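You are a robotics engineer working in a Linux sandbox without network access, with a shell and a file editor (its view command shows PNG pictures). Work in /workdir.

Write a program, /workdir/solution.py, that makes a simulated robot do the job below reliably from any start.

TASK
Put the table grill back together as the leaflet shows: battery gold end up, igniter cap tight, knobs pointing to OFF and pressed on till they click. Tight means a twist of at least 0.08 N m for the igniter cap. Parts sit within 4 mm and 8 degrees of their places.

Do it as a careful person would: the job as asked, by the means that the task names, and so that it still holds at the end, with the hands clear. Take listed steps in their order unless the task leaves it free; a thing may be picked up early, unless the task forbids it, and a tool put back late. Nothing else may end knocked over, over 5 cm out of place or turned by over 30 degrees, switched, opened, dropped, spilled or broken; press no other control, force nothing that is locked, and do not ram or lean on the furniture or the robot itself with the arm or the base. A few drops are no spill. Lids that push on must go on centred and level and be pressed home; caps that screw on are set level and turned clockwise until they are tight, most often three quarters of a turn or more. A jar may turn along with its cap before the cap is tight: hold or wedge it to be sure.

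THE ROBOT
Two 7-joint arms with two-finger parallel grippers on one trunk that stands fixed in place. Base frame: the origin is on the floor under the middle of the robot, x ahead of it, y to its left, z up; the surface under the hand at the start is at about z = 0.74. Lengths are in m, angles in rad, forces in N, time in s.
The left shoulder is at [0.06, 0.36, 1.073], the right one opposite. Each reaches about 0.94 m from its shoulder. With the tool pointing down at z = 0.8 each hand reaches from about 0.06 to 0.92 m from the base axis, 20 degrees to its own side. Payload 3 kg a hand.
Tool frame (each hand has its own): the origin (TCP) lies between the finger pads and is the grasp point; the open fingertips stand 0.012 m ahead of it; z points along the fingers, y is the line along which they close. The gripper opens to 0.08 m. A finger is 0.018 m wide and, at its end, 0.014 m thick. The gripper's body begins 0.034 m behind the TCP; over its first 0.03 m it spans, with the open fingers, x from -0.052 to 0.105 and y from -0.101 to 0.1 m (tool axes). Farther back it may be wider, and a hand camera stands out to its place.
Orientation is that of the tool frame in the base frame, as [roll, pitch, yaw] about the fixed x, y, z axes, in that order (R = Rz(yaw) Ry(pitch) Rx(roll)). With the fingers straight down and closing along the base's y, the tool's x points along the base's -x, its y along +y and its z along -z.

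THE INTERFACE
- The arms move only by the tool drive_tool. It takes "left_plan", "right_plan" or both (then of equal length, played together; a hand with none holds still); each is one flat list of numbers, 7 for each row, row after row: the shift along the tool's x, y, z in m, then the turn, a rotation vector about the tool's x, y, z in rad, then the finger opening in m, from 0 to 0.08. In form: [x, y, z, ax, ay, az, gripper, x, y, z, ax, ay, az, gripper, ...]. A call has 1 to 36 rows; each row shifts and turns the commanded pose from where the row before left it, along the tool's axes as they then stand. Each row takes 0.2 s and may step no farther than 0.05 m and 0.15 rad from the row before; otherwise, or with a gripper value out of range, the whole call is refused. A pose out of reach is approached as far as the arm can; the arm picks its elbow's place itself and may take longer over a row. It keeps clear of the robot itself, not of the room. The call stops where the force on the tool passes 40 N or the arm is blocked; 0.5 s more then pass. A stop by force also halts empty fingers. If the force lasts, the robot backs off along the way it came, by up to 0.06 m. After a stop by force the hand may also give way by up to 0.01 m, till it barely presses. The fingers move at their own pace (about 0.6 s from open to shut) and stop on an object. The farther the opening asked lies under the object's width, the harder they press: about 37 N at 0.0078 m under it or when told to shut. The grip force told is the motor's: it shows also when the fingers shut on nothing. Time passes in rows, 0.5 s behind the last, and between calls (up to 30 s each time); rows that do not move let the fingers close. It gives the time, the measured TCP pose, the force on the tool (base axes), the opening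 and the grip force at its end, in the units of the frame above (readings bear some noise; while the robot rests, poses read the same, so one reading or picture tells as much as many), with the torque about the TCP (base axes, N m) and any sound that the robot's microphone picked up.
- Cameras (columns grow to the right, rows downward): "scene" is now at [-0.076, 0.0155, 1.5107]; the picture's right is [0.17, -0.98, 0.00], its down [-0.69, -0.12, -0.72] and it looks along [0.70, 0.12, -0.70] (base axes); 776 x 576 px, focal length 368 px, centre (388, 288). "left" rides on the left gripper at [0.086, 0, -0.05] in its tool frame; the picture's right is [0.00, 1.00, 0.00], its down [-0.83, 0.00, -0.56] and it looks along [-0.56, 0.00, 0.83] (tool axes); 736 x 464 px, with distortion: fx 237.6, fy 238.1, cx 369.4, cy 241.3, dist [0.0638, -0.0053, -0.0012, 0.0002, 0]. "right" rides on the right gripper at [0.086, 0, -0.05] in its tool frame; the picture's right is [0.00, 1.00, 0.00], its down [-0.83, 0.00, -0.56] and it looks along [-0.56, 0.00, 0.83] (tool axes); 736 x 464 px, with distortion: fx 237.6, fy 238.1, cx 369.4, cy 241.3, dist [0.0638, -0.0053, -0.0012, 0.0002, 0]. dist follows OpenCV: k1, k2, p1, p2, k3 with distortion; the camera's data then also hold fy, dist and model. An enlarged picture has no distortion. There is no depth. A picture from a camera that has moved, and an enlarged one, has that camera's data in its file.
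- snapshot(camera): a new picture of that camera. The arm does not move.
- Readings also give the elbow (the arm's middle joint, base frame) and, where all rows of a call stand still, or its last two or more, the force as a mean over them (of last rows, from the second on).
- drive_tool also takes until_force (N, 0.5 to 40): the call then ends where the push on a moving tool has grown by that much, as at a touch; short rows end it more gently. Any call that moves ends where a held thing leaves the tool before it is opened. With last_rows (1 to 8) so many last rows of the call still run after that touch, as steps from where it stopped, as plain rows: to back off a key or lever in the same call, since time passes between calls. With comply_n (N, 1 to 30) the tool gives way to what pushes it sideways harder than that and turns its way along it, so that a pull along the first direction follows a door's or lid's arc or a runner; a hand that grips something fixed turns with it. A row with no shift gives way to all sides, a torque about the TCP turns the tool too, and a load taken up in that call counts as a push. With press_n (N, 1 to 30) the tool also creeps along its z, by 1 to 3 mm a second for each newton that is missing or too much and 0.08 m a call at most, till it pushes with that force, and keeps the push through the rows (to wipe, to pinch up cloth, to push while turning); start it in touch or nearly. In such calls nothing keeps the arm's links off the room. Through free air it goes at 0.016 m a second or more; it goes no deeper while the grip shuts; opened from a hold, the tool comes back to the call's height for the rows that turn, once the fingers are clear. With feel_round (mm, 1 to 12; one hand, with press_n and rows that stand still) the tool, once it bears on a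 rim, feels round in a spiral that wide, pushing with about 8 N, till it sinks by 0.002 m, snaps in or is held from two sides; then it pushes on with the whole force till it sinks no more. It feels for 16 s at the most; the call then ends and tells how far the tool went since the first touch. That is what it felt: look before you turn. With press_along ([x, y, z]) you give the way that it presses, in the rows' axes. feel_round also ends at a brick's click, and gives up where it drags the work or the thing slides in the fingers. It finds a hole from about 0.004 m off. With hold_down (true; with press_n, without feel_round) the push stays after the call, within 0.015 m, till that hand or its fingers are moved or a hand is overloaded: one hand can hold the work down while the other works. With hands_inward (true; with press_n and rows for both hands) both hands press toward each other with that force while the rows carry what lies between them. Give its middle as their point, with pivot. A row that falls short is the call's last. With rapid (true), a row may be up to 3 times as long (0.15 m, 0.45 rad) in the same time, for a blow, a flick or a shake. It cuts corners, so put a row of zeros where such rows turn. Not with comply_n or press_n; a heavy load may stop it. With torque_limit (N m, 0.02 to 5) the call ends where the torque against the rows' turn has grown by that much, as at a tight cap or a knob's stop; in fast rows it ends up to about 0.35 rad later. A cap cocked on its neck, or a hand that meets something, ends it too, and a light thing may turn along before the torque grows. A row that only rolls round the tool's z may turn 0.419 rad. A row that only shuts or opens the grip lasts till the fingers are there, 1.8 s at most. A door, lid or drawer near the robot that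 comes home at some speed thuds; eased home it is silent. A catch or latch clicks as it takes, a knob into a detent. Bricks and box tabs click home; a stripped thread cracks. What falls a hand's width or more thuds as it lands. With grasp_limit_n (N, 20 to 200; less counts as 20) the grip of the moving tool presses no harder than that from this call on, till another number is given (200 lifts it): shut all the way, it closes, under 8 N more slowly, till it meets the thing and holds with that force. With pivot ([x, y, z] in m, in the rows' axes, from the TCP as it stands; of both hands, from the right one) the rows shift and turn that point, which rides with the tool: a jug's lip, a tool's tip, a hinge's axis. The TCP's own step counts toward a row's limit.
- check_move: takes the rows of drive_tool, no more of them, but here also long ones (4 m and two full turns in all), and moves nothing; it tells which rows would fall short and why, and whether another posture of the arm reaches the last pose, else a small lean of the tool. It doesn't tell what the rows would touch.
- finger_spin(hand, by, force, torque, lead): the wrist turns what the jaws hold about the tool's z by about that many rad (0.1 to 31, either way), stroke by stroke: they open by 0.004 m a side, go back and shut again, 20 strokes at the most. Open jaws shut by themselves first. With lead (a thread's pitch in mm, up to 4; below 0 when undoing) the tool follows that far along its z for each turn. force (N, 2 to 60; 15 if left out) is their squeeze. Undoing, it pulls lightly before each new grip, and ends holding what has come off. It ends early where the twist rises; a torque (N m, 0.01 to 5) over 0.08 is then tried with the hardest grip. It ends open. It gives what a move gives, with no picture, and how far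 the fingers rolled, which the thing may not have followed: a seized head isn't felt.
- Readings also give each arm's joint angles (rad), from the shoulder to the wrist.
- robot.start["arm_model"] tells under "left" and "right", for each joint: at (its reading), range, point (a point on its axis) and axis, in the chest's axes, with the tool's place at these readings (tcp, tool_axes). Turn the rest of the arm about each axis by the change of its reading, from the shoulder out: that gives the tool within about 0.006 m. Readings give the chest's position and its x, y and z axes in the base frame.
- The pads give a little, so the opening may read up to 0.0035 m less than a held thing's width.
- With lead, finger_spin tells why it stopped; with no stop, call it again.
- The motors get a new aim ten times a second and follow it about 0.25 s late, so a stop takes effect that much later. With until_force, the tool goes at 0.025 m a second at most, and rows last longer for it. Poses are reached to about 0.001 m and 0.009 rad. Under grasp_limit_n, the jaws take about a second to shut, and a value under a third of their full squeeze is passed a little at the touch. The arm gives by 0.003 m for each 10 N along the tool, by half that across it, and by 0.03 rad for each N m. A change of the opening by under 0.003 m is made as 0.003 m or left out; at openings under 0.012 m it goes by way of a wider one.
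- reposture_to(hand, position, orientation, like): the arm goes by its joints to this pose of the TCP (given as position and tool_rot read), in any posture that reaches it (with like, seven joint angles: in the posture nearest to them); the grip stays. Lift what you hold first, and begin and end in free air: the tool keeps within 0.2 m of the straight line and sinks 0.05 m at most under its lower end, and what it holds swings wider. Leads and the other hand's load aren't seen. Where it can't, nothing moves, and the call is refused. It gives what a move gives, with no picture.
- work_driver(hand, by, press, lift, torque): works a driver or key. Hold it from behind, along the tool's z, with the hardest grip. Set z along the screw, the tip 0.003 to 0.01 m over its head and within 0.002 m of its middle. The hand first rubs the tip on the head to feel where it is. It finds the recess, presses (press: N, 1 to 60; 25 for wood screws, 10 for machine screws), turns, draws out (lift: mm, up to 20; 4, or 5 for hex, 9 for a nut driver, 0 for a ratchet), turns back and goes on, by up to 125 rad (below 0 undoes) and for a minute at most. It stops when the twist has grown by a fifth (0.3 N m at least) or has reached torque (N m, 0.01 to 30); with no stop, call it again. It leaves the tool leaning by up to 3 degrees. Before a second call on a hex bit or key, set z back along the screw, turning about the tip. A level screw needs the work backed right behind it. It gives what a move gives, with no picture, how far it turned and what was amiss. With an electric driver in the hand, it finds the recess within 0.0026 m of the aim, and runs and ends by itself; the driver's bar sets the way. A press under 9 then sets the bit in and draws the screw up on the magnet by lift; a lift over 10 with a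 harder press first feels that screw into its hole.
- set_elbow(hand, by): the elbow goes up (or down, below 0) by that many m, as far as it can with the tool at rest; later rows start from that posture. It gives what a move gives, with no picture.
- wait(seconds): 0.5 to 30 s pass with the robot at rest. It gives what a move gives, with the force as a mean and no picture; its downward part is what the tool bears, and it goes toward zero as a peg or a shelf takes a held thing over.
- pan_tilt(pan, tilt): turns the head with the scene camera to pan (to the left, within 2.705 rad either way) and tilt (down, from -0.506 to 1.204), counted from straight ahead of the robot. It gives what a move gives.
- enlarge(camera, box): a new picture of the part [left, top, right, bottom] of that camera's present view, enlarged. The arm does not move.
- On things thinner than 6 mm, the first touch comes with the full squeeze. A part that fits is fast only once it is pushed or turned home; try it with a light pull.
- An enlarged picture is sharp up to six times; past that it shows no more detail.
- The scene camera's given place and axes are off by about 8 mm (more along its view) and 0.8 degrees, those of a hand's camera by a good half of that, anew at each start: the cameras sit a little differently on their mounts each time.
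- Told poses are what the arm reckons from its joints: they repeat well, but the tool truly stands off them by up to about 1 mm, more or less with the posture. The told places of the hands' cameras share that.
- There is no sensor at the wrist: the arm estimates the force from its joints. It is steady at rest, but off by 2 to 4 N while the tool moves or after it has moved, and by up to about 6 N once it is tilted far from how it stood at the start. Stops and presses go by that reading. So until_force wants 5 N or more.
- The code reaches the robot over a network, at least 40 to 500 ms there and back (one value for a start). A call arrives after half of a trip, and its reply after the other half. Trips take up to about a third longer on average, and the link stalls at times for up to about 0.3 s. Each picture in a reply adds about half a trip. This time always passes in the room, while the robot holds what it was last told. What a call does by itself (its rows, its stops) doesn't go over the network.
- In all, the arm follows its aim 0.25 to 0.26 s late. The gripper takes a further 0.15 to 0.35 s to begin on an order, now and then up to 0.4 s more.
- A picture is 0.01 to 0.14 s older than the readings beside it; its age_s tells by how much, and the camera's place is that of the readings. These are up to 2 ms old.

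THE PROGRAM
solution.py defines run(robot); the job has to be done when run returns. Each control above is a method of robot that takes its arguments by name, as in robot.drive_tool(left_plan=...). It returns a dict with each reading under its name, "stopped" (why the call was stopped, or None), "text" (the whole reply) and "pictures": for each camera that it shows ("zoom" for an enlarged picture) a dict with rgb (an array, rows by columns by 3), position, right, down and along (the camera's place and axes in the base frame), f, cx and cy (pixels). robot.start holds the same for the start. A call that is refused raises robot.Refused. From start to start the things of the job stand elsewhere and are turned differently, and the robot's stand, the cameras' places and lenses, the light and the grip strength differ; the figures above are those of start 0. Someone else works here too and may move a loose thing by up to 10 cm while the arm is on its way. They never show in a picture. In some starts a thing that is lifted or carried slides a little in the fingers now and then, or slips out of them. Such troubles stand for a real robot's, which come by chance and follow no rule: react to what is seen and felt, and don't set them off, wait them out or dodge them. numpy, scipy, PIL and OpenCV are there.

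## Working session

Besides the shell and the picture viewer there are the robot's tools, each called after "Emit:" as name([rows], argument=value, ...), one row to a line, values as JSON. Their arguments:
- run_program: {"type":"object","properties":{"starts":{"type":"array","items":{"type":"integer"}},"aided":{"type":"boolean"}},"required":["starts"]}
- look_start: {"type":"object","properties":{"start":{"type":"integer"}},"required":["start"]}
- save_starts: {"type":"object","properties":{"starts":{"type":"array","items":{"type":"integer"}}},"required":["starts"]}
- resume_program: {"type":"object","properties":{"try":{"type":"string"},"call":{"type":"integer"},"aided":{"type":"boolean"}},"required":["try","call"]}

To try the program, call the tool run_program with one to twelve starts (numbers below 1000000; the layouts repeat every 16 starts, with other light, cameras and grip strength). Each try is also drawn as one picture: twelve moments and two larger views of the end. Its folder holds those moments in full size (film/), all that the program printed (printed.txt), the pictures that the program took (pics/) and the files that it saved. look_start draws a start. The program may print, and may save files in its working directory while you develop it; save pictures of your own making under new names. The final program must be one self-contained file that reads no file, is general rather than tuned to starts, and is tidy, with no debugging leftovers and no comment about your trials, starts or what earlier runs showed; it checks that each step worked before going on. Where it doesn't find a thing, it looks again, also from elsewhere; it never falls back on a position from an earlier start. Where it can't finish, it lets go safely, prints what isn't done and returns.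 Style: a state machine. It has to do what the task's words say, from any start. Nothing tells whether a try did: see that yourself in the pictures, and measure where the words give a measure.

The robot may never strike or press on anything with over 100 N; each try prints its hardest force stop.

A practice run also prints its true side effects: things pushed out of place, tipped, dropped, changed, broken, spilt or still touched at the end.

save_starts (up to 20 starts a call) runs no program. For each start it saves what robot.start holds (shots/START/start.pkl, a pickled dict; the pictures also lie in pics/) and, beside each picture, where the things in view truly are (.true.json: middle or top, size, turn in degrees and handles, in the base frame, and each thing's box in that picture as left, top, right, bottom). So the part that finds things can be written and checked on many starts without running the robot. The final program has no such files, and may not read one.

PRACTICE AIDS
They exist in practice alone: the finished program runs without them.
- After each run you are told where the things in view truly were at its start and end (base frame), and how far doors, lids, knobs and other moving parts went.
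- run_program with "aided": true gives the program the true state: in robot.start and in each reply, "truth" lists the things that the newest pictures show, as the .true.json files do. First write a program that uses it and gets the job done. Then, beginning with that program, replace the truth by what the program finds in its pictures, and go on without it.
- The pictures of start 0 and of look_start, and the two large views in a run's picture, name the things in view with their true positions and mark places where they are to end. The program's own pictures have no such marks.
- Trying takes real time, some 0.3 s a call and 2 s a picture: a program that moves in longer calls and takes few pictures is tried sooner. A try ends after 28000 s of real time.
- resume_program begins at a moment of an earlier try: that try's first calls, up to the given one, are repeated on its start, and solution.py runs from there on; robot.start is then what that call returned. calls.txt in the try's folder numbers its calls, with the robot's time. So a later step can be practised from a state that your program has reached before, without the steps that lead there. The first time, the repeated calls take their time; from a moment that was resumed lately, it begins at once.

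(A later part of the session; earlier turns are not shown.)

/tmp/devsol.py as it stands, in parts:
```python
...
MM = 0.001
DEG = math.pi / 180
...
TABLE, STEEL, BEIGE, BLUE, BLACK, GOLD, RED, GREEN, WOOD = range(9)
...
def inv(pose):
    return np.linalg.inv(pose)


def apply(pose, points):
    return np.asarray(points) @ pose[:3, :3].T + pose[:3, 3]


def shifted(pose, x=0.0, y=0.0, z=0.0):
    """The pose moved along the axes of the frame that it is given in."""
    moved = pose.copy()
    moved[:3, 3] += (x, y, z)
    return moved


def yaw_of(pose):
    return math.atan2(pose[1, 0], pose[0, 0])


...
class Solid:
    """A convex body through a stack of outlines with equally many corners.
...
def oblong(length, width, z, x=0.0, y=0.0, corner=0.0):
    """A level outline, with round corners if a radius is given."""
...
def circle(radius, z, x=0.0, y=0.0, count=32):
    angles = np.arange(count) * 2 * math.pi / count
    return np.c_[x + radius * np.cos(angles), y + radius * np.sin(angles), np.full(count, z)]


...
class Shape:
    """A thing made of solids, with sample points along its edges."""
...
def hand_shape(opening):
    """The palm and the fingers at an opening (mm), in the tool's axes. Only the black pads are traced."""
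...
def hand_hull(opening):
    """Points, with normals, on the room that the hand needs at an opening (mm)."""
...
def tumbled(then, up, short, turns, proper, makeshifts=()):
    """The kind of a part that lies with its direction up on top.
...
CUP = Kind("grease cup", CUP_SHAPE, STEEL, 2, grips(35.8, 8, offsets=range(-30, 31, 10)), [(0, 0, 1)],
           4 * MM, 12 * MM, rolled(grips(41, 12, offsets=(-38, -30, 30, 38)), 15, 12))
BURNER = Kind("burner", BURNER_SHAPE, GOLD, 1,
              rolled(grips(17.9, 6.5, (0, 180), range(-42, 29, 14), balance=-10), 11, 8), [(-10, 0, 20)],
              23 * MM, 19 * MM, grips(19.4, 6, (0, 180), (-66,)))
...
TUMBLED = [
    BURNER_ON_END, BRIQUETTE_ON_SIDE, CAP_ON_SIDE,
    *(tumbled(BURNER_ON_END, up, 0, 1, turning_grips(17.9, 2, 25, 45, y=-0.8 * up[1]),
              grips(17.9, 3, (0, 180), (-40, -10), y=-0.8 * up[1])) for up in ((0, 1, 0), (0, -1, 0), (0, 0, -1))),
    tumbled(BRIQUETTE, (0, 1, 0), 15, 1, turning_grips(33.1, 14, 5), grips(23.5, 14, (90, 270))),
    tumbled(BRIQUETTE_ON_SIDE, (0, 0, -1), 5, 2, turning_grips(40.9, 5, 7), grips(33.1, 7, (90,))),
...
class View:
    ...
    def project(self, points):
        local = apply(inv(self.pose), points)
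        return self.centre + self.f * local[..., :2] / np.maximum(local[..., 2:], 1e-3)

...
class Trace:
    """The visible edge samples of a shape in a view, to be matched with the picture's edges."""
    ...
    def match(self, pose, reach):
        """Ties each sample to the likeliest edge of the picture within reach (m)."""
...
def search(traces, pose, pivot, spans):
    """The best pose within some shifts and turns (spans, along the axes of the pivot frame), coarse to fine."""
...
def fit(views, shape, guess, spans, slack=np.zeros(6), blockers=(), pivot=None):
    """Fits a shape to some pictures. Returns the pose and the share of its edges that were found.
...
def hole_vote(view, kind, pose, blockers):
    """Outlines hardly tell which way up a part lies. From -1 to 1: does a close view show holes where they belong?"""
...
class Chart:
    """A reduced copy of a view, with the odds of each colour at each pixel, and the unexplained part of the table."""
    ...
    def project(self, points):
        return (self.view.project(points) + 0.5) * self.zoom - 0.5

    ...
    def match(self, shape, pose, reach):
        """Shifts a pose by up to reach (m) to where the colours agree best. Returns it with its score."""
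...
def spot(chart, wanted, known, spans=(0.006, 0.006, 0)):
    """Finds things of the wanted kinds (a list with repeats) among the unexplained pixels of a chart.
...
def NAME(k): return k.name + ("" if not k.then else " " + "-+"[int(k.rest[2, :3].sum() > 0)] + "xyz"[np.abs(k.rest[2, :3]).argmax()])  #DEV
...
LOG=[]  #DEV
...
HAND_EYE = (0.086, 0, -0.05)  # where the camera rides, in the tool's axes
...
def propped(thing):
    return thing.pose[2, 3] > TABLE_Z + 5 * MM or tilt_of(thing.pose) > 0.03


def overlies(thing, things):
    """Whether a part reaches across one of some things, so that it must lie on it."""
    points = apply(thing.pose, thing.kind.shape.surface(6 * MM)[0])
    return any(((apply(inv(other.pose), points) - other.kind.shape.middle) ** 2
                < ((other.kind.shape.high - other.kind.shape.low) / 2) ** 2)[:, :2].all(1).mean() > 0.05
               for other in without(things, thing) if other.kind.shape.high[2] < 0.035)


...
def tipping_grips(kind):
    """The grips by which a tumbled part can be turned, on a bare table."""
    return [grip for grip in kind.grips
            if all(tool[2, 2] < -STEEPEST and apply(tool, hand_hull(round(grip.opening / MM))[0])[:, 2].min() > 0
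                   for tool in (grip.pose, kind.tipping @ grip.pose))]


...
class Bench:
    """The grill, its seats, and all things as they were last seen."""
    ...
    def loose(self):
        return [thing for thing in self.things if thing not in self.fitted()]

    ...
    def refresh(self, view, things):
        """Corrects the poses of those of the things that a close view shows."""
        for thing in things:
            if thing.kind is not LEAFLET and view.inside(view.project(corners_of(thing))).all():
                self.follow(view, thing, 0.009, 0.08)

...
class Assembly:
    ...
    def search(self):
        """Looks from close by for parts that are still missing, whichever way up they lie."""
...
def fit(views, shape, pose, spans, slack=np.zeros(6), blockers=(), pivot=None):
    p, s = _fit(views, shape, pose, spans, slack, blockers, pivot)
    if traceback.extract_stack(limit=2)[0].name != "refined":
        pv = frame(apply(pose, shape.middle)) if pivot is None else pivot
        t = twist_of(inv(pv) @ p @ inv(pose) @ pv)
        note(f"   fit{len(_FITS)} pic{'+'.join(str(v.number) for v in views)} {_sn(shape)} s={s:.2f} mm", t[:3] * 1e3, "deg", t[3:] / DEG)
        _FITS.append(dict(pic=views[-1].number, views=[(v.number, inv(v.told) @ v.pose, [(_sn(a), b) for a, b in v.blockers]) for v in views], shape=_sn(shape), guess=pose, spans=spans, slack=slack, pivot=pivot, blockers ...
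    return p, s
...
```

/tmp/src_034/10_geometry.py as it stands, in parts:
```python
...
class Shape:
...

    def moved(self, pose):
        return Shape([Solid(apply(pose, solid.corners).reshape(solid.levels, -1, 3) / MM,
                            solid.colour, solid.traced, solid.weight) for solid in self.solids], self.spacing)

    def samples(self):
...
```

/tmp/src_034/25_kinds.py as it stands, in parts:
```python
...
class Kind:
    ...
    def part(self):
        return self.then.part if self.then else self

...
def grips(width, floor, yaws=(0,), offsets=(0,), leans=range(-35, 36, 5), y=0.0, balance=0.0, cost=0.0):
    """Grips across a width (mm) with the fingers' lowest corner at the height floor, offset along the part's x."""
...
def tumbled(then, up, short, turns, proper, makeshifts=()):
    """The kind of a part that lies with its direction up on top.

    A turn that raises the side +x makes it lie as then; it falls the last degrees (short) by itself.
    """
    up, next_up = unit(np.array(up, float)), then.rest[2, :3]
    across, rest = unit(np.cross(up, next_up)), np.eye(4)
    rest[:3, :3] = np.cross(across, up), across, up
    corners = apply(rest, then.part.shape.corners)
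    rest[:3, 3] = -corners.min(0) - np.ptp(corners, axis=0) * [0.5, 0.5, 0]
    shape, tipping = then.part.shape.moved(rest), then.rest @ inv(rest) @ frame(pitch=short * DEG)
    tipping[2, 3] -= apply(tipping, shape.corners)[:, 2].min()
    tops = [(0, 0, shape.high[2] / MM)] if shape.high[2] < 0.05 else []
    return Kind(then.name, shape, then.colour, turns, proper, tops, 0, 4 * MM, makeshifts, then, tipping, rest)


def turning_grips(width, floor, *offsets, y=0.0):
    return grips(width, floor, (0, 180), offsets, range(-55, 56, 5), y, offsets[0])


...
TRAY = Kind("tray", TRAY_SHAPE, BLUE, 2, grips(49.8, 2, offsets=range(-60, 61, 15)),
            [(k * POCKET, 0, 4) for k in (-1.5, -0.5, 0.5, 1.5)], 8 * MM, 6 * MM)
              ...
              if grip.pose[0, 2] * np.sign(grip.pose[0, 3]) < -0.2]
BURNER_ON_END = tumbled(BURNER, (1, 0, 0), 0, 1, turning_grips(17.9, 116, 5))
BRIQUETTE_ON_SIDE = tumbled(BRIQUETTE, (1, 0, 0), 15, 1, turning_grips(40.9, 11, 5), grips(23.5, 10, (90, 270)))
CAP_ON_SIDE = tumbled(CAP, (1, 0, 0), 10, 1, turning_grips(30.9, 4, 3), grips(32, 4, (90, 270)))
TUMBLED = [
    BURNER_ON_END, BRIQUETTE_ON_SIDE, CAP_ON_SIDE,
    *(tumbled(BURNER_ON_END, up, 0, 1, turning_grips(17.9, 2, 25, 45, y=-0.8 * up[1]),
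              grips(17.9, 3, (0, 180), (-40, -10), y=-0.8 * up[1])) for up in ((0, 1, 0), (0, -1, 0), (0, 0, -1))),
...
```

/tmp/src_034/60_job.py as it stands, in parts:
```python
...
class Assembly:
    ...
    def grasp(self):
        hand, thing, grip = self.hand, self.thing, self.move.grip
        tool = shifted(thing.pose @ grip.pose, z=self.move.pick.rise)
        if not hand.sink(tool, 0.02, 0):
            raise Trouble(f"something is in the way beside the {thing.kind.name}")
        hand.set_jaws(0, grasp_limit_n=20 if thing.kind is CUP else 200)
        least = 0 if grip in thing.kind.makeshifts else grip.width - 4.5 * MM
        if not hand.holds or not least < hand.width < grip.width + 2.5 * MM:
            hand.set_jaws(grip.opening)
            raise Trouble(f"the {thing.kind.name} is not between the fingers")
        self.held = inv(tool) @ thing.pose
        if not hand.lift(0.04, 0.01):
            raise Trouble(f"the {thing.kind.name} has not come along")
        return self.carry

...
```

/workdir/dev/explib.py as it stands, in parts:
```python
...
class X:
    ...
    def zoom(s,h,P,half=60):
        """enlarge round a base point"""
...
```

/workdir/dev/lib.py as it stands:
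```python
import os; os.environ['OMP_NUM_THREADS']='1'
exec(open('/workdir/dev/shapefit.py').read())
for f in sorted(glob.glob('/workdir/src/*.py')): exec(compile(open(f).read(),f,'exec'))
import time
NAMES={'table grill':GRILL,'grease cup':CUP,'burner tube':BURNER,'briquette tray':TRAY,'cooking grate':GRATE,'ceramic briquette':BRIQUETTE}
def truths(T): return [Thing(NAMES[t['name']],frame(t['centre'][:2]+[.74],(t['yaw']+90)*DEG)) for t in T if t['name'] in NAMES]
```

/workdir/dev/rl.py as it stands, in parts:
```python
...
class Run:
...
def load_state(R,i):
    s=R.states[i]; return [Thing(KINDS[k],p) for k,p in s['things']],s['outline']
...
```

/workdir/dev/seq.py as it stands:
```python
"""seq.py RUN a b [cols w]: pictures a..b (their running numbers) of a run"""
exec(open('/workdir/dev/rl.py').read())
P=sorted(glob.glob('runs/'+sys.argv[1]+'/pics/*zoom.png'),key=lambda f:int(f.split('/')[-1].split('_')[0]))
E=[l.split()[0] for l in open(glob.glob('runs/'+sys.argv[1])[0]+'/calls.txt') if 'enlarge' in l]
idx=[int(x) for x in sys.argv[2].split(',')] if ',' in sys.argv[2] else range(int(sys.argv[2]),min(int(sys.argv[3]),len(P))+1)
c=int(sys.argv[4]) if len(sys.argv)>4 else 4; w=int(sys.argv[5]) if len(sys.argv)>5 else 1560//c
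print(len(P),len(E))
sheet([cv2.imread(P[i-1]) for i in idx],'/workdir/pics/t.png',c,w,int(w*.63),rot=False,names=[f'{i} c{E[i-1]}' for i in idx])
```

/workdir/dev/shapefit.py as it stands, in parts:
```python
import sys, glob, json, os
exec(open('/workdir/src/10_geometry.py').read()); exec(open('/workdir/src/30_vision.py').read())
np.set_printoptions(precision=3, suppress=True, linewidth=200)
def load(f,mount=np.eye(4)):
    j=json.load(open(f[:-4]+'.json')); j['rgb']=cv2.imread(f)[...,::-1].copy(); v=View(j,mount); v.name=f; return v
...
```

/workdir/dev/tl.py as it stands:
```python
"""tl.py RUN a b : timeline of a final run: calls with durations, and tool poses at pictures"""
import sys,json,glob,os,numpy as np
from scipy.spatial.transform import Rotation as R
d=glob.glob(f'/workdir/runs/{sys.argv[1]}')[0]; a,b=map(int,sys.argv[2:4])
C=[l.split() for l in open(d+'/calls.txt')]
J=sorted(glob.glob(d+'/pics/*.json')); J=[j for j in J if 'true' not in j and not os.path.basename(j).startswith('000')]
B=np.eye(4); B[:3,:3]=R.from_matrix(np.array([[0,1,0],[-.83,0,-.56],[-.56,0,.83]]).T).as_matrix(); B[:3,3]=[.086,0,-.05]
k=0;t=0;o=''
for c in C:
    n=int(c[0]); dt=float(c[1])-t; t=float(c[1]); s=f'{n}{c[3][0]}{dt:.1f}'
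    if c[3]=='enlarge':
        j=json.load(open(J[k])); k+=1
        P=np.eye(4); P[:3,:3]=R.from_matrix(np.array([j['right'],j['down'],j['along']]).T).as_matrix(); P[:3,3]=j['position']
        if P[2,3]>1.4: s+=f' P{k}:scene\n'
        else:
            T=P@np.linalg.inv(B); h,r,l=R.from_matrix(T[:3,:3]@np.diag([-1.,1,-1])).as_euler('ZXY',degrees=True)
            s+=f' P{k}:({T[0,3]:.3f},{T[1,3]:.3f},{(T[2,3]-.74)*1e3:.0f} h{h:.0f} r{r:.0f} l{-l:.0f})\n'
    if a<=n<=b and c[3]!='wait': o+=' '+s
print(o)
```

View /workdir/pics/t.png

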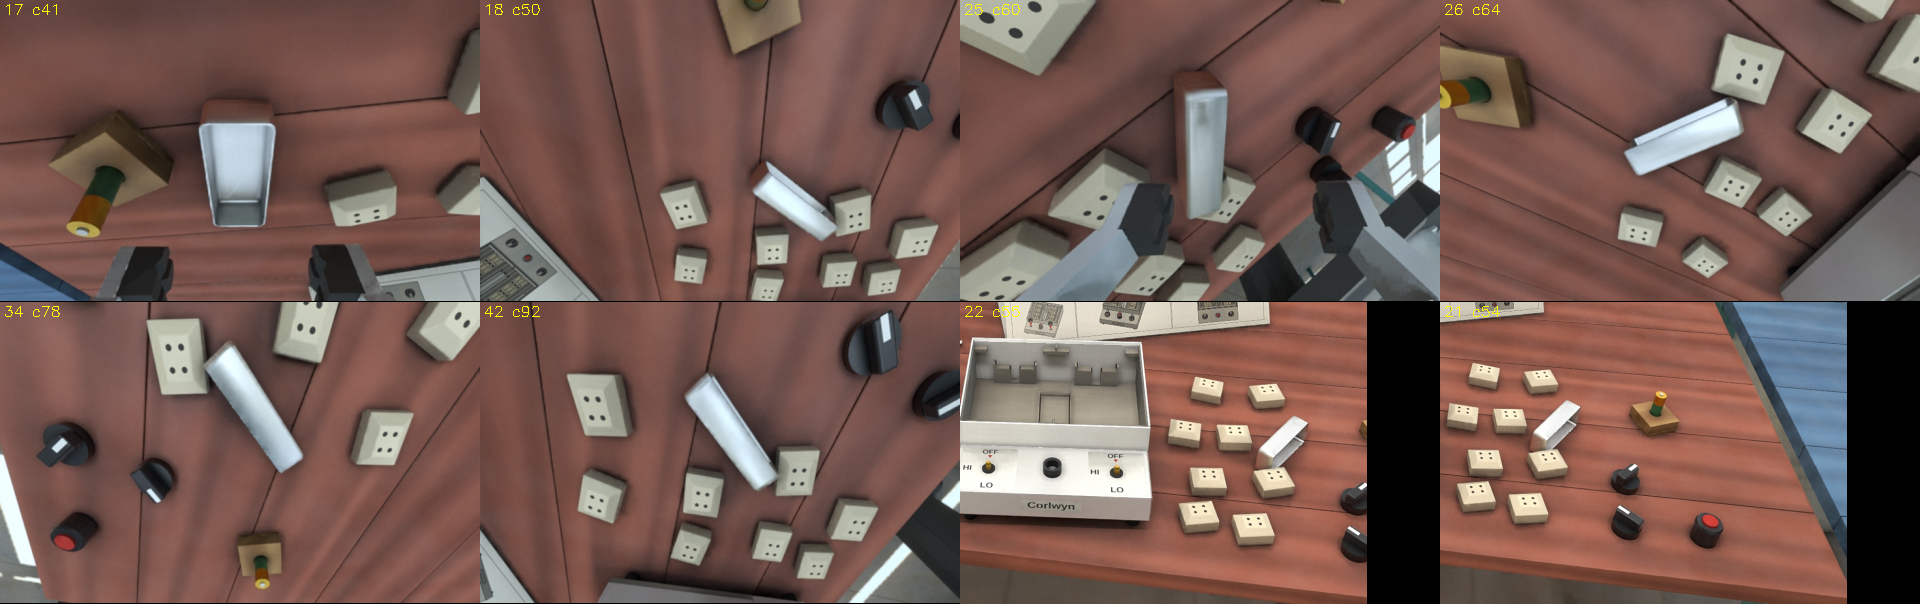

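```bash
cd /workdir; cat dev/rl.py; cat dev/t_tum.py | head -40; ls dev
```

```text
exec(open('/workdir/dev/lib.py').read())
KINDS={NAME(k):k for k in ALL}
def SH(n): return KINDS[n].shape if n in KINDS else hand_shape(n)
class Run:
    def __init__(s,name):
        s.d=glob.glob(f'/workdir/runs/{name}')[0]; s.name=s.d.split('/')[-1]; x=pickle.load(open(s.d+'/dev.pkl','rb')); s.fits=x['fits']; s.states=x['states']; s.pics=sorted(glob.glob(s.d+'/pics/*zoom.png'),key=lambda f:int(f.split('/')[-1].split('_')[0]))
    def view(s,n,mount=np.eye(4)): return load(s.pics[n-1],mount)
    def case(s,i):
        f=s.fits[i]; vs=[]
        for n,m,bl in f.get('views') or [(f['pic'],f['mount'],[])]:
            vs.append(s.view(n,m)); vs[-1].blockers=[(SH(a),b) for a,b in bl]
        return vs,SH(f['shape']),f,[(SH(a),b) for a,b in f['blockers']]
    def refit(s,i,**k):
        v,sh,f,bl=s.case(i); f={**f,**k}; return fit(v,sh,f['guess'],f['spans'],f['slack'],bl,f['pivot'])
    def draw(s,i,pose=None,crop=True):
        v,sh,f,bl=s.case(i); return overlay(v[-1],sh,f['pose'] if pose is None else pose,bl,crop=crop,gain=1.2)
def load_state(R,i):
    s=R.states[i]; return [Thing(KINDS[k],p) for k,p in s['things']],s['outline']
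def gs(g):
    h, r, l = Rotation.from_matrix(g.pose[:3, :3] @ FINGERS_DOWN).as_euler("ZXY", degrees=True); return f"h{h:.0f} l{-l:.0f} x{g.pose[0,3]*1e3:.0f} o{g.opening*1e3:.0f} c{g.cost:.1f}"
def show(m):
    if not m: return str(m)
    def d(st):
        T = st.pose @ m.grip.pose; h, r, l = Rotation.from_matrix(T[:3, :3] @ FINGERS_DOWN).as_euler("ZXY", degrees=True); return f"({T[0,3]:.3f},{T[1,3]:.3f} h{h:.0f} c{st.cost:.1f})"
    return f"{NAME(m.thing.kind)} {m.hand[0]} {gs(m.grip)} {d(m.pick)}->{d(m.place)} {'SEAT' if m.place.seat else 'RAKE' if m.place.raked else 'TURN' if m.place.turned else 'RELAY'}"
"""spot on the chaos close-ups"""
exec(open('/workdir/dev/rl.py').read())
import re
ims=[];names=[]
for r in sys.argv[1:]:
    r,_,sel=r.partition(':'); sel=dict((x+'=').split('=')[:2] for x in sel.split(',') if x)
    R=Run(r); L=open(R.d+'/log.txt').read(); st=R.states[-1]; calls=pickle.load(open(R.d+'/dev.pkl','rb'))['calls']
    for m in re.finditer(r'c(\d+) t\d+ (\w) [^\n]*\n[^\n]*\nDROPPED (.*) pic (\d+)',L):
        if sel and m[4] not in sel: continue
        h={'l':'left','r':'right'}[m[2]]; k=KINDS[sel.get(m[4]) or m[3]]; v=R.view(int(m[4]),st['mounts'][h]); v.hand=h
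        c=[c for c in calls if c[0]==int(m[1])][0][2]; v.blockers=[(hand_shape(round(c[h+'_gripper_width']/MM)),frame(c[h+'_position'],*c[h+'_tool_rot'][::-1]))]
        mid=v.ground(v.size/2,.75)[0]
        things=[Thing(KINDS[n],p) for n,p in st['things']]
        known=[t for t in things if t.kind is not k]
        LOG.clear(); t0=time.time(); found=spot(Chart(v),[k]*(4 if k is BRIQUETTE else 2 if k in(BURNER,KNOB) else 1),known,st['outline'],(.008,.008,.002))
        print(r[-2:],m[4],f'{time.time()-t0:.0f}s',*[f'\n    {l[4]} {l[5]}' for l in LOG if l[2]>.8 and (k is not BRIQUETTE or l[0]!='briquette' or l[3]<.7)])
        im=np.ascontiguousarray(v.rgb[...,::-1])
        for t in found:
            for p in v.project(apply(t.pose,Trace(v,t.kind.shape,t.pose).points)): cv2.circle(im,tuple(np.int32(p+.5)),1,(0,255,255) if t.kind.then else (0,255,0),-1)
        if not found or any(t.kind.then for t in found): ims.append(im[::-1,::-1]); names.append(f'{r[-2:]}:{m[4]} '+','.join(NAME(t.kind)[-2:] for t in found))
sheet(ims,'/workdir/pics/t.png',4,440,277,rot=False,names=names)
build.py
e1.py
e2.py
e3.py
e4.py
e5.py
e6.py
ed.py
end.py
endf.py
explib.py
grill.json
he0.npy
hl.npy
hooks.py
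hr.npy
lg.py
lib.py
m_grill.py
m_knob.py
m_new.py
m_pad.py
m_parts.py
m_right.py
meas.py
mont.py
rl.py
seq.py
sf.py
shapefit.py
t3.py
t_cal.py
t_col.py
t_cup.py
t_err.py
t_find.py
t_geo.py
t_hard.py
t_mem.py
t_no.py
t_plan.py
t_post.py
t_re.py
t_sim.py
t_stat.py
t_sur.py
t_truth.py
t_tum.py
tl.py
x_chaos.py
x_roll.py
x_stop.py
x_trays.py
x_until.py
```

```bash
cd /workdir; cat dev/lib.py; cat > dev/fr.py <<'E'
"""views of a final run, with mounts and things from a dev run of the same start"""
exec(open('/workdir/dev/rl.py').read())
class FH:
    def correct(s,v,e): v.pose=shifted(v.pose,*e)
def fview(d,n,st,opening=30):
    f=sorted(glob.glob(f'/workdir/runs/{d}/pics/*zoom.png'),key=lambda f:int(f.split('/')[-1].split('_')[0]))[n-1]
    v=load(f)
    if v.told[2,3]>1.4: return load(f,st['mounts']['scene'])
    h=HAND; v=load(f,st['mounts'][h]); v.hand=FH()
    B=np.eye(4); B[:3,:3]=Rotation.from_matrix(np.array([[0,1,0],[-.829,0,-.559],[-.559,0,.829]]).T).as_matrix(); B[:3,3]=HAND_EYE
    v.blockers=[(hand_shape(opening),v.told@inv(B))]; return v
def drawn(v,things):
    im=np.ascontiguousarray(v.rgb[...,::-1])
    for t in things:
        for p in v.project(apply(t.pose,Trace(v,t.kind.shape,t.pose).points)): cv2.circle(im,tuple(np.int32(p+.5)),0,(0,255,255) if t.kind.then else (0,255,0),-1)
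    return im
E
cat > /tmp/a.py <<'E'
exec(open('/workdir/dev/fr.py').read())
R=Run('035_start115'); st=R.states[-1]; HAND='left'
things,outline=load_state(R,0)
things=[t for t in things if t.kind is not BURNER]
for n in (29,37,45,53,61,69,77,85,93,108,116):
    v=fview('034_start115',n,st); LOG.clear(); t0=time.time()
    f=spot(Chart(v,outline),[BURNER],things,(.008,.008,.002))
    print(n,f'{time.time()-t0:.0f}s',len(f),[(l[4],l[5]) for l in LOG if l[2]>.6])
    m={29:36,37:44,45:52,53:60,61:68,69:76,77:84,85:92,93:100,108:115,116:123}[n]
    if f:
        t=f[0]; b=Bench(); b.things=things+f; b.grill=things[0]; b.refresh(v,f); v=fview('034_start115',m,st)
        askew=0.1*(propped(t) or overlies(t,b.loose()))
        p,s=b.match([v],t,[.016,.016,.012 if askew else .003,0,0,.1],[0,0,MM+.05*askew,askew,askew,0])
        print('     approach',m,askew,round(s,2),hole_vote(v,t.kind,p,[]),((p-t.pose)[:3,3]*1e3).round(1))
E
python3 /tmp/a.py
```

```text
import os; os.environ['OMP_NUM_THREADS']='1'
exec(open('/workdir/dev/shapefit.py').read())
for f in sorted(glob.glob('/workdir/src/*.py')): exec(compile(open(f).read(),f,'exec'))
import time
NAMES={'table grill':GRILL,'grease cup':CUP,'burner tube':BURNER,'briquette tray':TRAY,'cooking grate':GRATE,'ceramic briquette':BRIQUETTE}
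def truths(T): return [Thing(NAMES[t['name']],frame(t['centre'][:2]+[.74],(t['yaw']+90)*DEG)) for t in T if t['name'] in NAMES]
29 35s 1 [([0.654, 0.51, 0.74, 0], '-z:1.11/0.74 -z:1.10/0.74 +y:1.02/0.73')]
     approach 36 0.0 0.58 0.0 [ 0.5  2.8 -1.5]
37 3s 1 [([0.655, 0.514, 0.74, 0], '-z:1.32/0.77 -y:1.16/0.76 +y:1.11/0.61')]
     approach 44 0.0 0.58 0.0 [-0.2 -0.4 -0.8]
45 4s 1 [([0.656, 0.513, 0.74, 0], '-z:1.45/0.92 +y:1.17/0.78 -y:1.16/0.68')]
     approach 52 0.0 0.58 0.0 [-0.7  0.  -0.8]
53 4s 1 [([0.656, 0.513, 0.74, 0], '-z:1.34/0.76 er:1.10/0.69 +y:1.06/0.63')]
     approach 60 0.0 0.46 0.0 [-0.4  0.3  0.3]
61 28s 1 [([0.655, 0.514, 0.74, 0], '-z:1.22/0.69 +y:1.12/0.62 -z:1.11/0.73')]
     approach 68 0.0 0.55 0.0 [ 0.6 -2.4  1. ]
69 4s 1 [([0.656, 0.514, 0.74, 0], '-z:1.46/0.92 -y:1.21/0.72 +y:1.13/0.75')]
     approach 76 0.0 0.56 0.0 [-2.5  0.2 -4.9]
77 36s 1 [([0.655, 0.512, 0.74, 0], '-z:1.12/0.61 -z:1.06/0.65 +y:1.00/0.63')]
     approach 84 0.0 0.55 0.0 [-0.6  0.2 -0. ]
85 3s 1 [([0.655, 0.514, 0.74, 0], '-z:1.32/0.79 +y:1.15/0.65 -y:1.08/0.70')]
     approach 92 0.0 0.53 0.0 [-0.4  0.2 -0.7]
93 4s 1 [([0.656, 0.513, 0.74, 0], '-z:1.36/0.83 +y:1.09/0.72 er:1.05/0.72')]
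     approach 100 0.0 0.58 0.0 [-1.1 -0.8 -0.9]
108 0s 0 []
116 4s 1 [([0.603, 0.5, 0.74, 0], '-z:1.29/0.70 er:1.07/0.67 +y:1.03/0.61')]
     approach 123 0.0 0.63 0.0 [-0.3  0.5 -0.3]
```

```bash
cd /workdir; cat > /tmp/b.py <<'E'
import glob,re,collections,numpy as np
ok=collections.defaultdict(list); bad=collections.defaultdict(list)
for f in sorted(glob.glob('/workdir/runs/0[23]*/log.txt')):
    L=open(f).read().split('\n')
    for i,l in enumerate(L):
        if l.startswith('APPROACH after'):
            seg=[]
            for m in L[i+1:]:
                if re.match(r'[A-Z_]+ after',m): break
                seg.append(m)
            fs=[m for m in seg if m.startswith('   fit')]
            if not fs: continue
            m=re.search(r'pic\d+ (.*) s=(\S+) mm \[(.*?)\]',fs[0]); d=np.hypot(*map(float,m[3].split()[:2]))
            (bad if any('no longer' in s for s in seg) else ok)[m[1]].append((float(m[2]),round(float(d))))
for k in ok: s=np.array(ok[k]); print(k,len(s),np.percentile(s[:,0],[0,2,10,50]).round(2),'far:',[tuple(x) for x in ok[k] if x[1]>6][:8])
for k in bad: print('BAD',k,' '.join(f'{a}/{b}' for a,b in sorted(bad[k])))
E
python3 /tmp/b.py; cat >> /tmp/a.py <<'E'
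E
cat > /tmp/a2.py <<'E'
exec(open('/workdir/dev/fr.py').read())
R=Run('035_start115'); st=R.states[-1]; HAND='left'
things,outline=load_state(R,0)
things=[t for t in things if t.kind is not BURNER]
v=fview('034_start115',45,st); f=spot(Chart(v,outline),[BURNER],things,(.008,.008,.002)); a=drawn(v,f)
v=fview('034_start115',52,st); f[0].pose=fit([v],f[0].kind.shape,f[0].pose,[.016,.016,.003,0,0,.1])[0]; b=drawn(v,f)
cv2.imwrite('/workdir/pics/t.png',cv2.resize(np.hstack([b[20:340,290:450],v.rgb[20:340,290:450,::-1]]),None,fx=2.5,fy=2.5))
E
python3 /tmp/a2.py
```

```text
grease cup 115 [0.65 0.68 0.82 0.91] far: [(0.97, 10)]
burner 138 [0.73 0.77 0.8  0.91] far: []
tray 138 [0.62 0.85 0.89 0.92] far: []
briquette 752 [0.68 0.73 0.78 0.85] far: []
grate 247 [0.61 0.7  0.8  0.86] far: [(0.82, 9)]
battery 58 [0.86 0.9  0.93 0.95] far: []
igniter cap 75 [0.82 0.87 0.89 0.93] far: []
knob 118 [0.9  0.92 0.93 0.96] far: []
battery +x 4 [0.93 0.93 0.94 0.95] far: []
burner +y 7 [0.61 0.62 0.64 0.79] far: []
burner +x 19 [0.8  0.8  0.86 0.94] far: []
igniter cap +x 4 [0.89 0.89 0.89 0.91] far: []
burner -z 1 [0.66 0.66 0.66 0.66] far: []
BAD briquette 0.0/0 0.07/16 0.19/20 0.22/18
BAD grease cup 0.49/21
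BAD burner 0.05/0 0.08/22 0.11/24 0.12/10 0.16/14 0.16/25 0.17/19 0.38/14 0.38/21 0.51/12 0.54/6 0.6/4 0.77/2 0.81/2
BAD grate 0.13/15 0.15/25 0.16/19 0.2/21 0.29/22 0.34/17
BAD tray 0.54/12
BAD burner -y 0.15/9 0.61/4
BAD knob 0.17/20
```

View /workdir/pics/t.png

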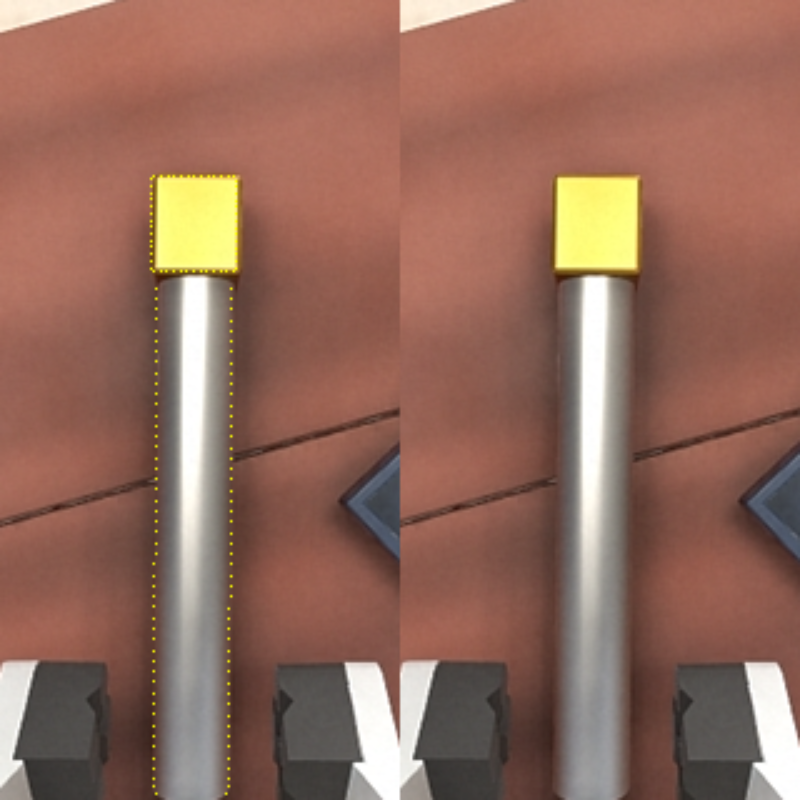

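```bash
cd /workdir; python3 dev/tl.py 034_start119 46 500 | grep -v scene | sed 's/.* P/P/' | awk -F'[:, ]' '{printf "%s:%s ", $1,$4}'; echo; cat > /tmp/c.py <<'E'
exec(open('/workdir/dev/fr.py').read())
import multiprocessing as mp
R=Run('035_start119'); st=R.states[-1]; HAND='right'
things,outline=load_state(R,0)
things=[t for t in things if t.kind is not CUP]
def mk(mode):
    out=[]
    for up,turns in (((1,0,0),1),((0,1,0),1),((0,0,-1),2)):
        k=tumbled(out[0] if out else CUP,up,0,turns,[])
        a,b=k.shape.solids; S=lambda s,c,t: Solid(s.corners.reshape(s.levels,-1,3)/MM,c,t)
        h=k.shape.high/MM
        if mode=='all': k.shape=Shape([S(a,STEEL,'all'),b])
        if mode=='out': k.shape=Shape([S(a,STEEL,'outline'),b])
        if mode in('plate','plateT'):
            k.shape=Shape([S(a,STEEL if mode=='plate' else TABLE,'none'),b,Solid([oblong(2*h[0]-1,2*h[1]-.4,z,corner=2) for z in (h[2],h[2]+.2)],traced='top')])
        out.append(k)
    return out
def job(a):
    mode,n=a; TUMBLED[:]=mk(mode)
    v=fview('034_start119',n,st,48); LOG.clear(); t0=time.time()
    f=spot(Chart(v,outline),[CUP],things,(.008,.008,.002))
    return f"{mode} {n} {time.time()-t0:.0f}s {[round(yaw_of(t.pose)/DEG) for t in f]} {[(l[4],l[5]) for l in LOG if l[2]>.6][:1]}"
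with mp.Pool(4) as p:
    for r in p.map(job,[(m,n) for m in ('all','plate','plateT') for n in (18,26,34,42,50,58,66,74)]): print(r)
E
python3 /tmp/c.py
```

```text
P18:171 P25:92 P26:171 P33:99 P34:171 P41:89 P42:171 P49:97 P50:171 P57:101 P58:171 P65:87 P66:172 P73:85 P74:172 P81:100 P82:171 P89:87 P90:171 P97:90 P98:171 P105:87 P106:172 P113:95 P114:171 P121:88 P122:171 P129:95 P130:171 P137:99 P138:171 P145:87 P146:171 P153:86 P154:171 P161:98 P162:171 P169:90 P170:172 P177:89 P178:171 P185:87 P186:171 P193:104 P194:172 P201:89 P202:172 P209:96 : 
all 18 5s [142] [([0.742, -0.215, 0.74, 0], '+y:1.41/0.86 up:1.01/0.53 -z:0.92/0.47')]
all 26 6s [-37] [([0.742, -0.215, 0.74, 0], '+y:1.54/0.91 -z:1.03/0.56 up:0.89/0.41')]
all 34 6s [-37] [([0.742, -0.215, 0.74, 0], '+y:1.60/0.98 +x:1.06/0.63 -z:1.01/0.55')]
all 42 6s [143] [([0.743, -0.215, 0.74, 0], '+y:1.54/0.92 -z:1.02/0.57 +x:0.97/0.58')]
all 50 5s [-37] [([0.742, -0.215, 0.74, 0], '+y:1.52/0.91 +x:1.00/0.64 -z:0.89/0.42')]
all 58 7s [-37] [([0.742, -0.215, 0.74, 0], '+y:1.58/0.96 +x:1.01/0.58 -z:1.00/0.56')]
all 66 6s [142] [([0.743, -0.215, 0.74, 0], '+y:1.56/0.95 -z:1.05/0.64 +x:1.01/0.59')]
all 74 3s [-37] [([0.743, -0.216, 0.74, 0], '+y:1.58/0.95 -z:1.05/0.58 up:0.92/0.43')]
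plate 18 5s [143] [([0.744, -0.216, 0.74, 0], '+y:1.44/0.90 -z:1.08/0.61 up:1.01/0.53')]
plate 26 5s [143] [([0.743, -0.216, 0.74, 0], '+y:1.48/0.87 -z:1.19/0.70 +x:1.01/0.62')]
plate 34 6s [-37] [([0.742, -0.215, 0.74, 0], '+y:1.60/0.99 +x:1.09/0.69 -z:1.02/0.57')]
plate 42 6s [143] [([0.743, -0.215, 0.74, 0], '+y:1.47/0.85 -z:1.27/0.83 +x:1.21/0.83')]
plate 50 5s [-37] [([0.742, -0.215, 0.74, 0], '+y:1.48/0.87 +x:1.04/0.67 -z:0.98/0.51')]
plate 58 7s [-37] [([0.742, -0.215, 0.74, 0], '+y:1.59/0.98 +x:1.07/0.67 -z:0.99/0.54')]
plate 66 6s [143] [([0.743, -0.215, 0.74, 0], '+y:1.51/0.91 -z:1.03/0.61 +x:1.02/0.61')]
plate 74 3s [-37] [([0.742, -0.215, 0.74, 0], '+y:1.52/0.89 -z:1.23/0.74 +x:1.14/0.75')]
plateT 18 5s [-37] [([0.744, -0.217, 0.74, 0], '+y:1.40/0.80 -z:1.07/0.61 up:1.01/0.53')]
plateT 26 4s [-37] [([0.742, -0.215, 0.74, 0], '+y:1.48/0.86 -z:1.22/0.71 +x:1.20/0.70')]
plateT 34 6s [-37] [([0.742, -0.215, 0.74, 0], '+y:1.59/0.99 +x:1.09/0.69 -z:1.03/0.58')]
plateT 42 4s [-37] [([0.743, -0.215, 0.74, 0], '+y:1.46/0.85 -z:1.27/0.84 +x:1.21/0.81')]
plateT 50 5s [-37] [([0.742, -0.215, 0.74, 0], '+y:1.51/0.90 +x:1.18/0.67 -z:1.04/0.55')]
plateT 58 4s [-37] [([0.742, -0.215, 0.74, 0], '+y:1.58/0.98 +x:1.08/0.67 -z:0.99/0.54')]
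plateT 66 5s [-38] [([0.744, -0.216, 0.74, 0], '+y:1.50/0.91 +x:1.03/0.60 -z:1.03/0.61')]
plateT 74 3s [-37] [([0.742, -0.215, 0.74, 0], '+y:1.52/0.89 -z:1.24/0.74 +x:1.22/0.75')]
```

```bash
cd /workdir; cat dev/ed.py | head -20; cat dev/x_trays.py dev/x_until.py; python3 - <<'E'
import re
def sub(f,a,b):
    s=open('/workdir/src/'+f).read(); assert s.count(a)==1,(f,a,s.count(a)); open('/workdir/src/'+f,'w').write(s.replace(a,b))
sub('10_geometry.py','''    def moved(self, pose):
        return Shape([Solid(apply(pose, solid.corners).reshape(solid.levels, -1, 3) / MM,
                            solid.colour, solid.traced, solid.weight) for solid in self.solids], self.spacing)
''','''    def turned_over(self, pose):
        return Shape([Solid(apply(pose, solid.corners).reshape(solid.levels, -1, 3) / MM, solid.colour,
                            "all" if solid.traced == "top" and np.ptp(solid.corners[:, 2]) > MM else solid.traced,
                            solid.weight) for solid in self.solids], self.spacing)
''')
sub('25_kinds.py','then.part.shape.moved(rest)','then.part.shape.turned_over(rest)')
sub('25_kinds.py','''BURNER_ON_END = tumbled(BURNER, (1, 0, 0), 0, 1, turning_grips(17.9, 116, 5))
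''','''CUP_ON_END = tumbled(CUP, (1, 0, 0), 0, 1, turning_grips(35.8, 58, 5))
BURNER_ON_END = tumbled(BURNER, (1, 0, 0), 0, 1, turning_grips(17.9, 116, 5))
TRAY_ON_END = tumbled(TRAY, (1, 0, 0), 0, 1, turning_grips(49.8, 116, 8))
''')
sub('25_kinds.py','''    BURNER_ON_END, BRIQUETTE_ON_SIDE, CAP_ON_SIDE,
''','''    CUP_ON_END, BURNER_ON_END, TRAY_ON_END, BRIQUETTE_ON_SIDE, CAP_ON_SIDE,
    tumbled(CUP_ON_END, (0, 1, 0), 0, 2, turning_grips(21.8, 20, 37), grips(21.8, 22, offsets=(-37, 0, 37))),
    tumbled(CUP_ON_END, (0, 0, -1), 0, 2, turning_grips(35.8, 4, 15, 30), CUP.grips),
    tumbled(TRAY_ON_END, (0, 0, -1), 0, 2, turning_grips(49.8, 2, 25, 45), TRAY.grips),
''')
sub('60_job.py','20 if thing.kind is CUP else 200','20 if thing.kind.part is CUP else 200')
E
grep -n "moved(" src/*.py dev/*.py | grep -v "def moved\|moved(values\|moved(1e\|moved(grid" ; cat > /tmp/d.py <<'E'
exec(open('/workdir/dev/fr.py').read())
for k in TUMBLED:
    g=tipping_grips(k); 
    def selfhit(gr):
        p=apply(gr.pose,hand_hull(round(gr.opening/MM))[0]); return ((p>k.shape.low)&(p<k.shape.high)).all(1).any()
    print(NAME(k),len(g),len(k.grips),sorted({gs(x).split(' o')[0]+('!' if selfhit(x) else '') for x in g}) if k.part in(CUP,TRAY,BURNER) else '')
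E
python3 /tmp/d.py
```

```text
def sub(f,a,b,n=1):
    s=open(f).read(); assert a in s,(f,a); open(f,'w').write(s.replace(a,b,n))
def cut(f,a,b,new):
    """replace from the start of a up to (not including) b"""
    s=open(f).read(); i=s.index(a); j=s.index(b,i+1) if b else len(s); open(f,'w').write(s[:i]+new+s[j:])

_choose = Assembly.choose
def _choose2(self):
    if all(s.thing for s in self.bench.seats[:5]) or _N["call"] > 330: return None
    return _choose(self)
Assembly.choose = _choose2

_choose = Assembly.choose
def _c(self):
    if sum(bool(s.thing) for s in self.bench.seats) >= UNTIL: return self.finish
    return _choose(self)
_c.__name__ = "choose"; Assembly.choose = _c
UNTIL = 3
grease cup +x 10 92 ['h-0 l-55 x9', 'h180 l40 x8', 'h180 l45 x8', 'h180 l50 x8', 'h180 l55 x9']
burner +x 8 92 ['h180 l40 x8', 'h180 l45 x8', 'h180 l50 x8', 'h180 l55 x9']
tray +x 8 92 ['h180 l40 x11', 'h180 l45 x11', 'h180 l50 x11', 'h180 l55 x12']
briquette +x 16 92 
igniter cap +x 10 92 
grease cup +y 14 92 ['h-0 l-35 x40', 'h-0 l-40 x40', 'h-0 l-45 x40', 'h-0 l-50 x40', 'h-0 l-55 x41', 'h180 l35 x40', 'h180 l40 x40']
grease cup -z 20 184 ['h-0 l-35 x18', 'h-0 l-35 x33', 'h-0 l-40 x18', 'h-0 l-40 x33', 'h-0 l-45 x18', 'h-0 l-45 x33', 'h-0 l-50 x18', 'h-0 l-50 x33', 'h180 l35 x18', 'h180 l35 x33']
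tray -z 16 184 ['h-0 l-35 x28', 'h-0 l-35 x48', 'h-0 l-40 x28', 'h-0 l-40 x48', 'h-0 l-45 x28', 'h-0 l-45 x48', 'h-0 l-50 x28', 'h-0 l-50 x48']
burner +y 16 184 ['h-0 l-35 x28', 'h-0 l-35 x48', 'h-0 l-40 x28', 'h-0 l-40 x48', 'h-0 l-45 x28', 'h-0 l-45 x48', 'h-0 l-50 x28', 'h-0 l-50 x48']
burner -y 16 184 ['h-0 l-35 x28', 'h-0 l-35 x48', 'h-0 l-40 x28', 'h-0 l-40 x48', 'h-0 l-45 x28', 'h-0 l-45 x48', 'h-0 l-50 x28', 'h-0 l-50 x48']
burner -z 16 184 ['h-0 l-35 x28', 'h-0 l-35 x48', 'h-0 l-40 x28', 'h-0 l-40 x48', 'h-0 l-45 x28', 'h-0 l-45 x48', 'h-0 l-50 x28', 'h-0 l-50 x48']
briquette +y 18 92 
briquette -z 6 92 
igniter cap -z 12 92 
battery +x 4 92 
knob +y 8 92 
knob -y 8 92 
knob +x 26 92 
knob -x 26 92 
```

```bash
cd /workdir; cat > /tmp/e.py <<'E'
import glob,re
out=[]
for f in sorted(glob.glob('/workdir/runs/0*/log.txt')):
    L=open(f).read().split('\n'); st=mv=''
    for i,l in enumerate(L):
        if re.match(r'[A-Z_]+ after',l): st=l.split()[0]
        if l.startswith('  MOVE'): mv=l.split()[1]+('-R' if l.rstrip()[-4:] in('ELAY','RAKE','TURN') else '')
        if 'left the tool' in l and not any('CHAOS dropped' in m for m in L[i-2:i+3]):
            m=re.search(r'c\d+ t\d+ \w (\d+) .*z=(\S+).*?row (\d+)',l)
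            if m and st!='GRASP': out.append(f"{f.split('/')[3].replace('_start','_')} {st[:3]} {mv} {m[3]}/{m[1]} z{float(m[2]):.0f}")
print('; '.join(out))
E
python3 /tmp/e.py; python3 dev/seq.py 034_start117 41,46,47 0 3 640
```

```text
014_18 CAR burner 4/17 z134; 014_19 CAR briquette 4/15 z138; 014_29 CAR grate 4/25 z146; 017_38 CAR battery 4/11 z85; 018_46 CAR burner 8/16 z134; 018_50 CAR burner 10/18 z135; 018_51 CAR briquette 4/13 z85; 020_50 CAR grate 5/11 z147; 025_5003 CAR briquette 5/14 z139; 025_5028 CAR briquette 4/15 z126; 025_5040 CAR burner 3/17 z136; 025_5040 CAR grate 9/21 z148; 027_55 CAR grate 4/27 z144; 027_57 CAR briquette 13/29 z135; 027_57 CAR grate 5/28 z145; 027_63 CAR battery 11/18 z166; 029_5129 CAR tray 4/18 z130; 029_5129 CAR tray 3/28 z129; 029_5129 CAR briquette 5/27 z135; 031_74 CAR grease 4/13 z137; 032_91 CAR grease 4/15 z125
168 168
```

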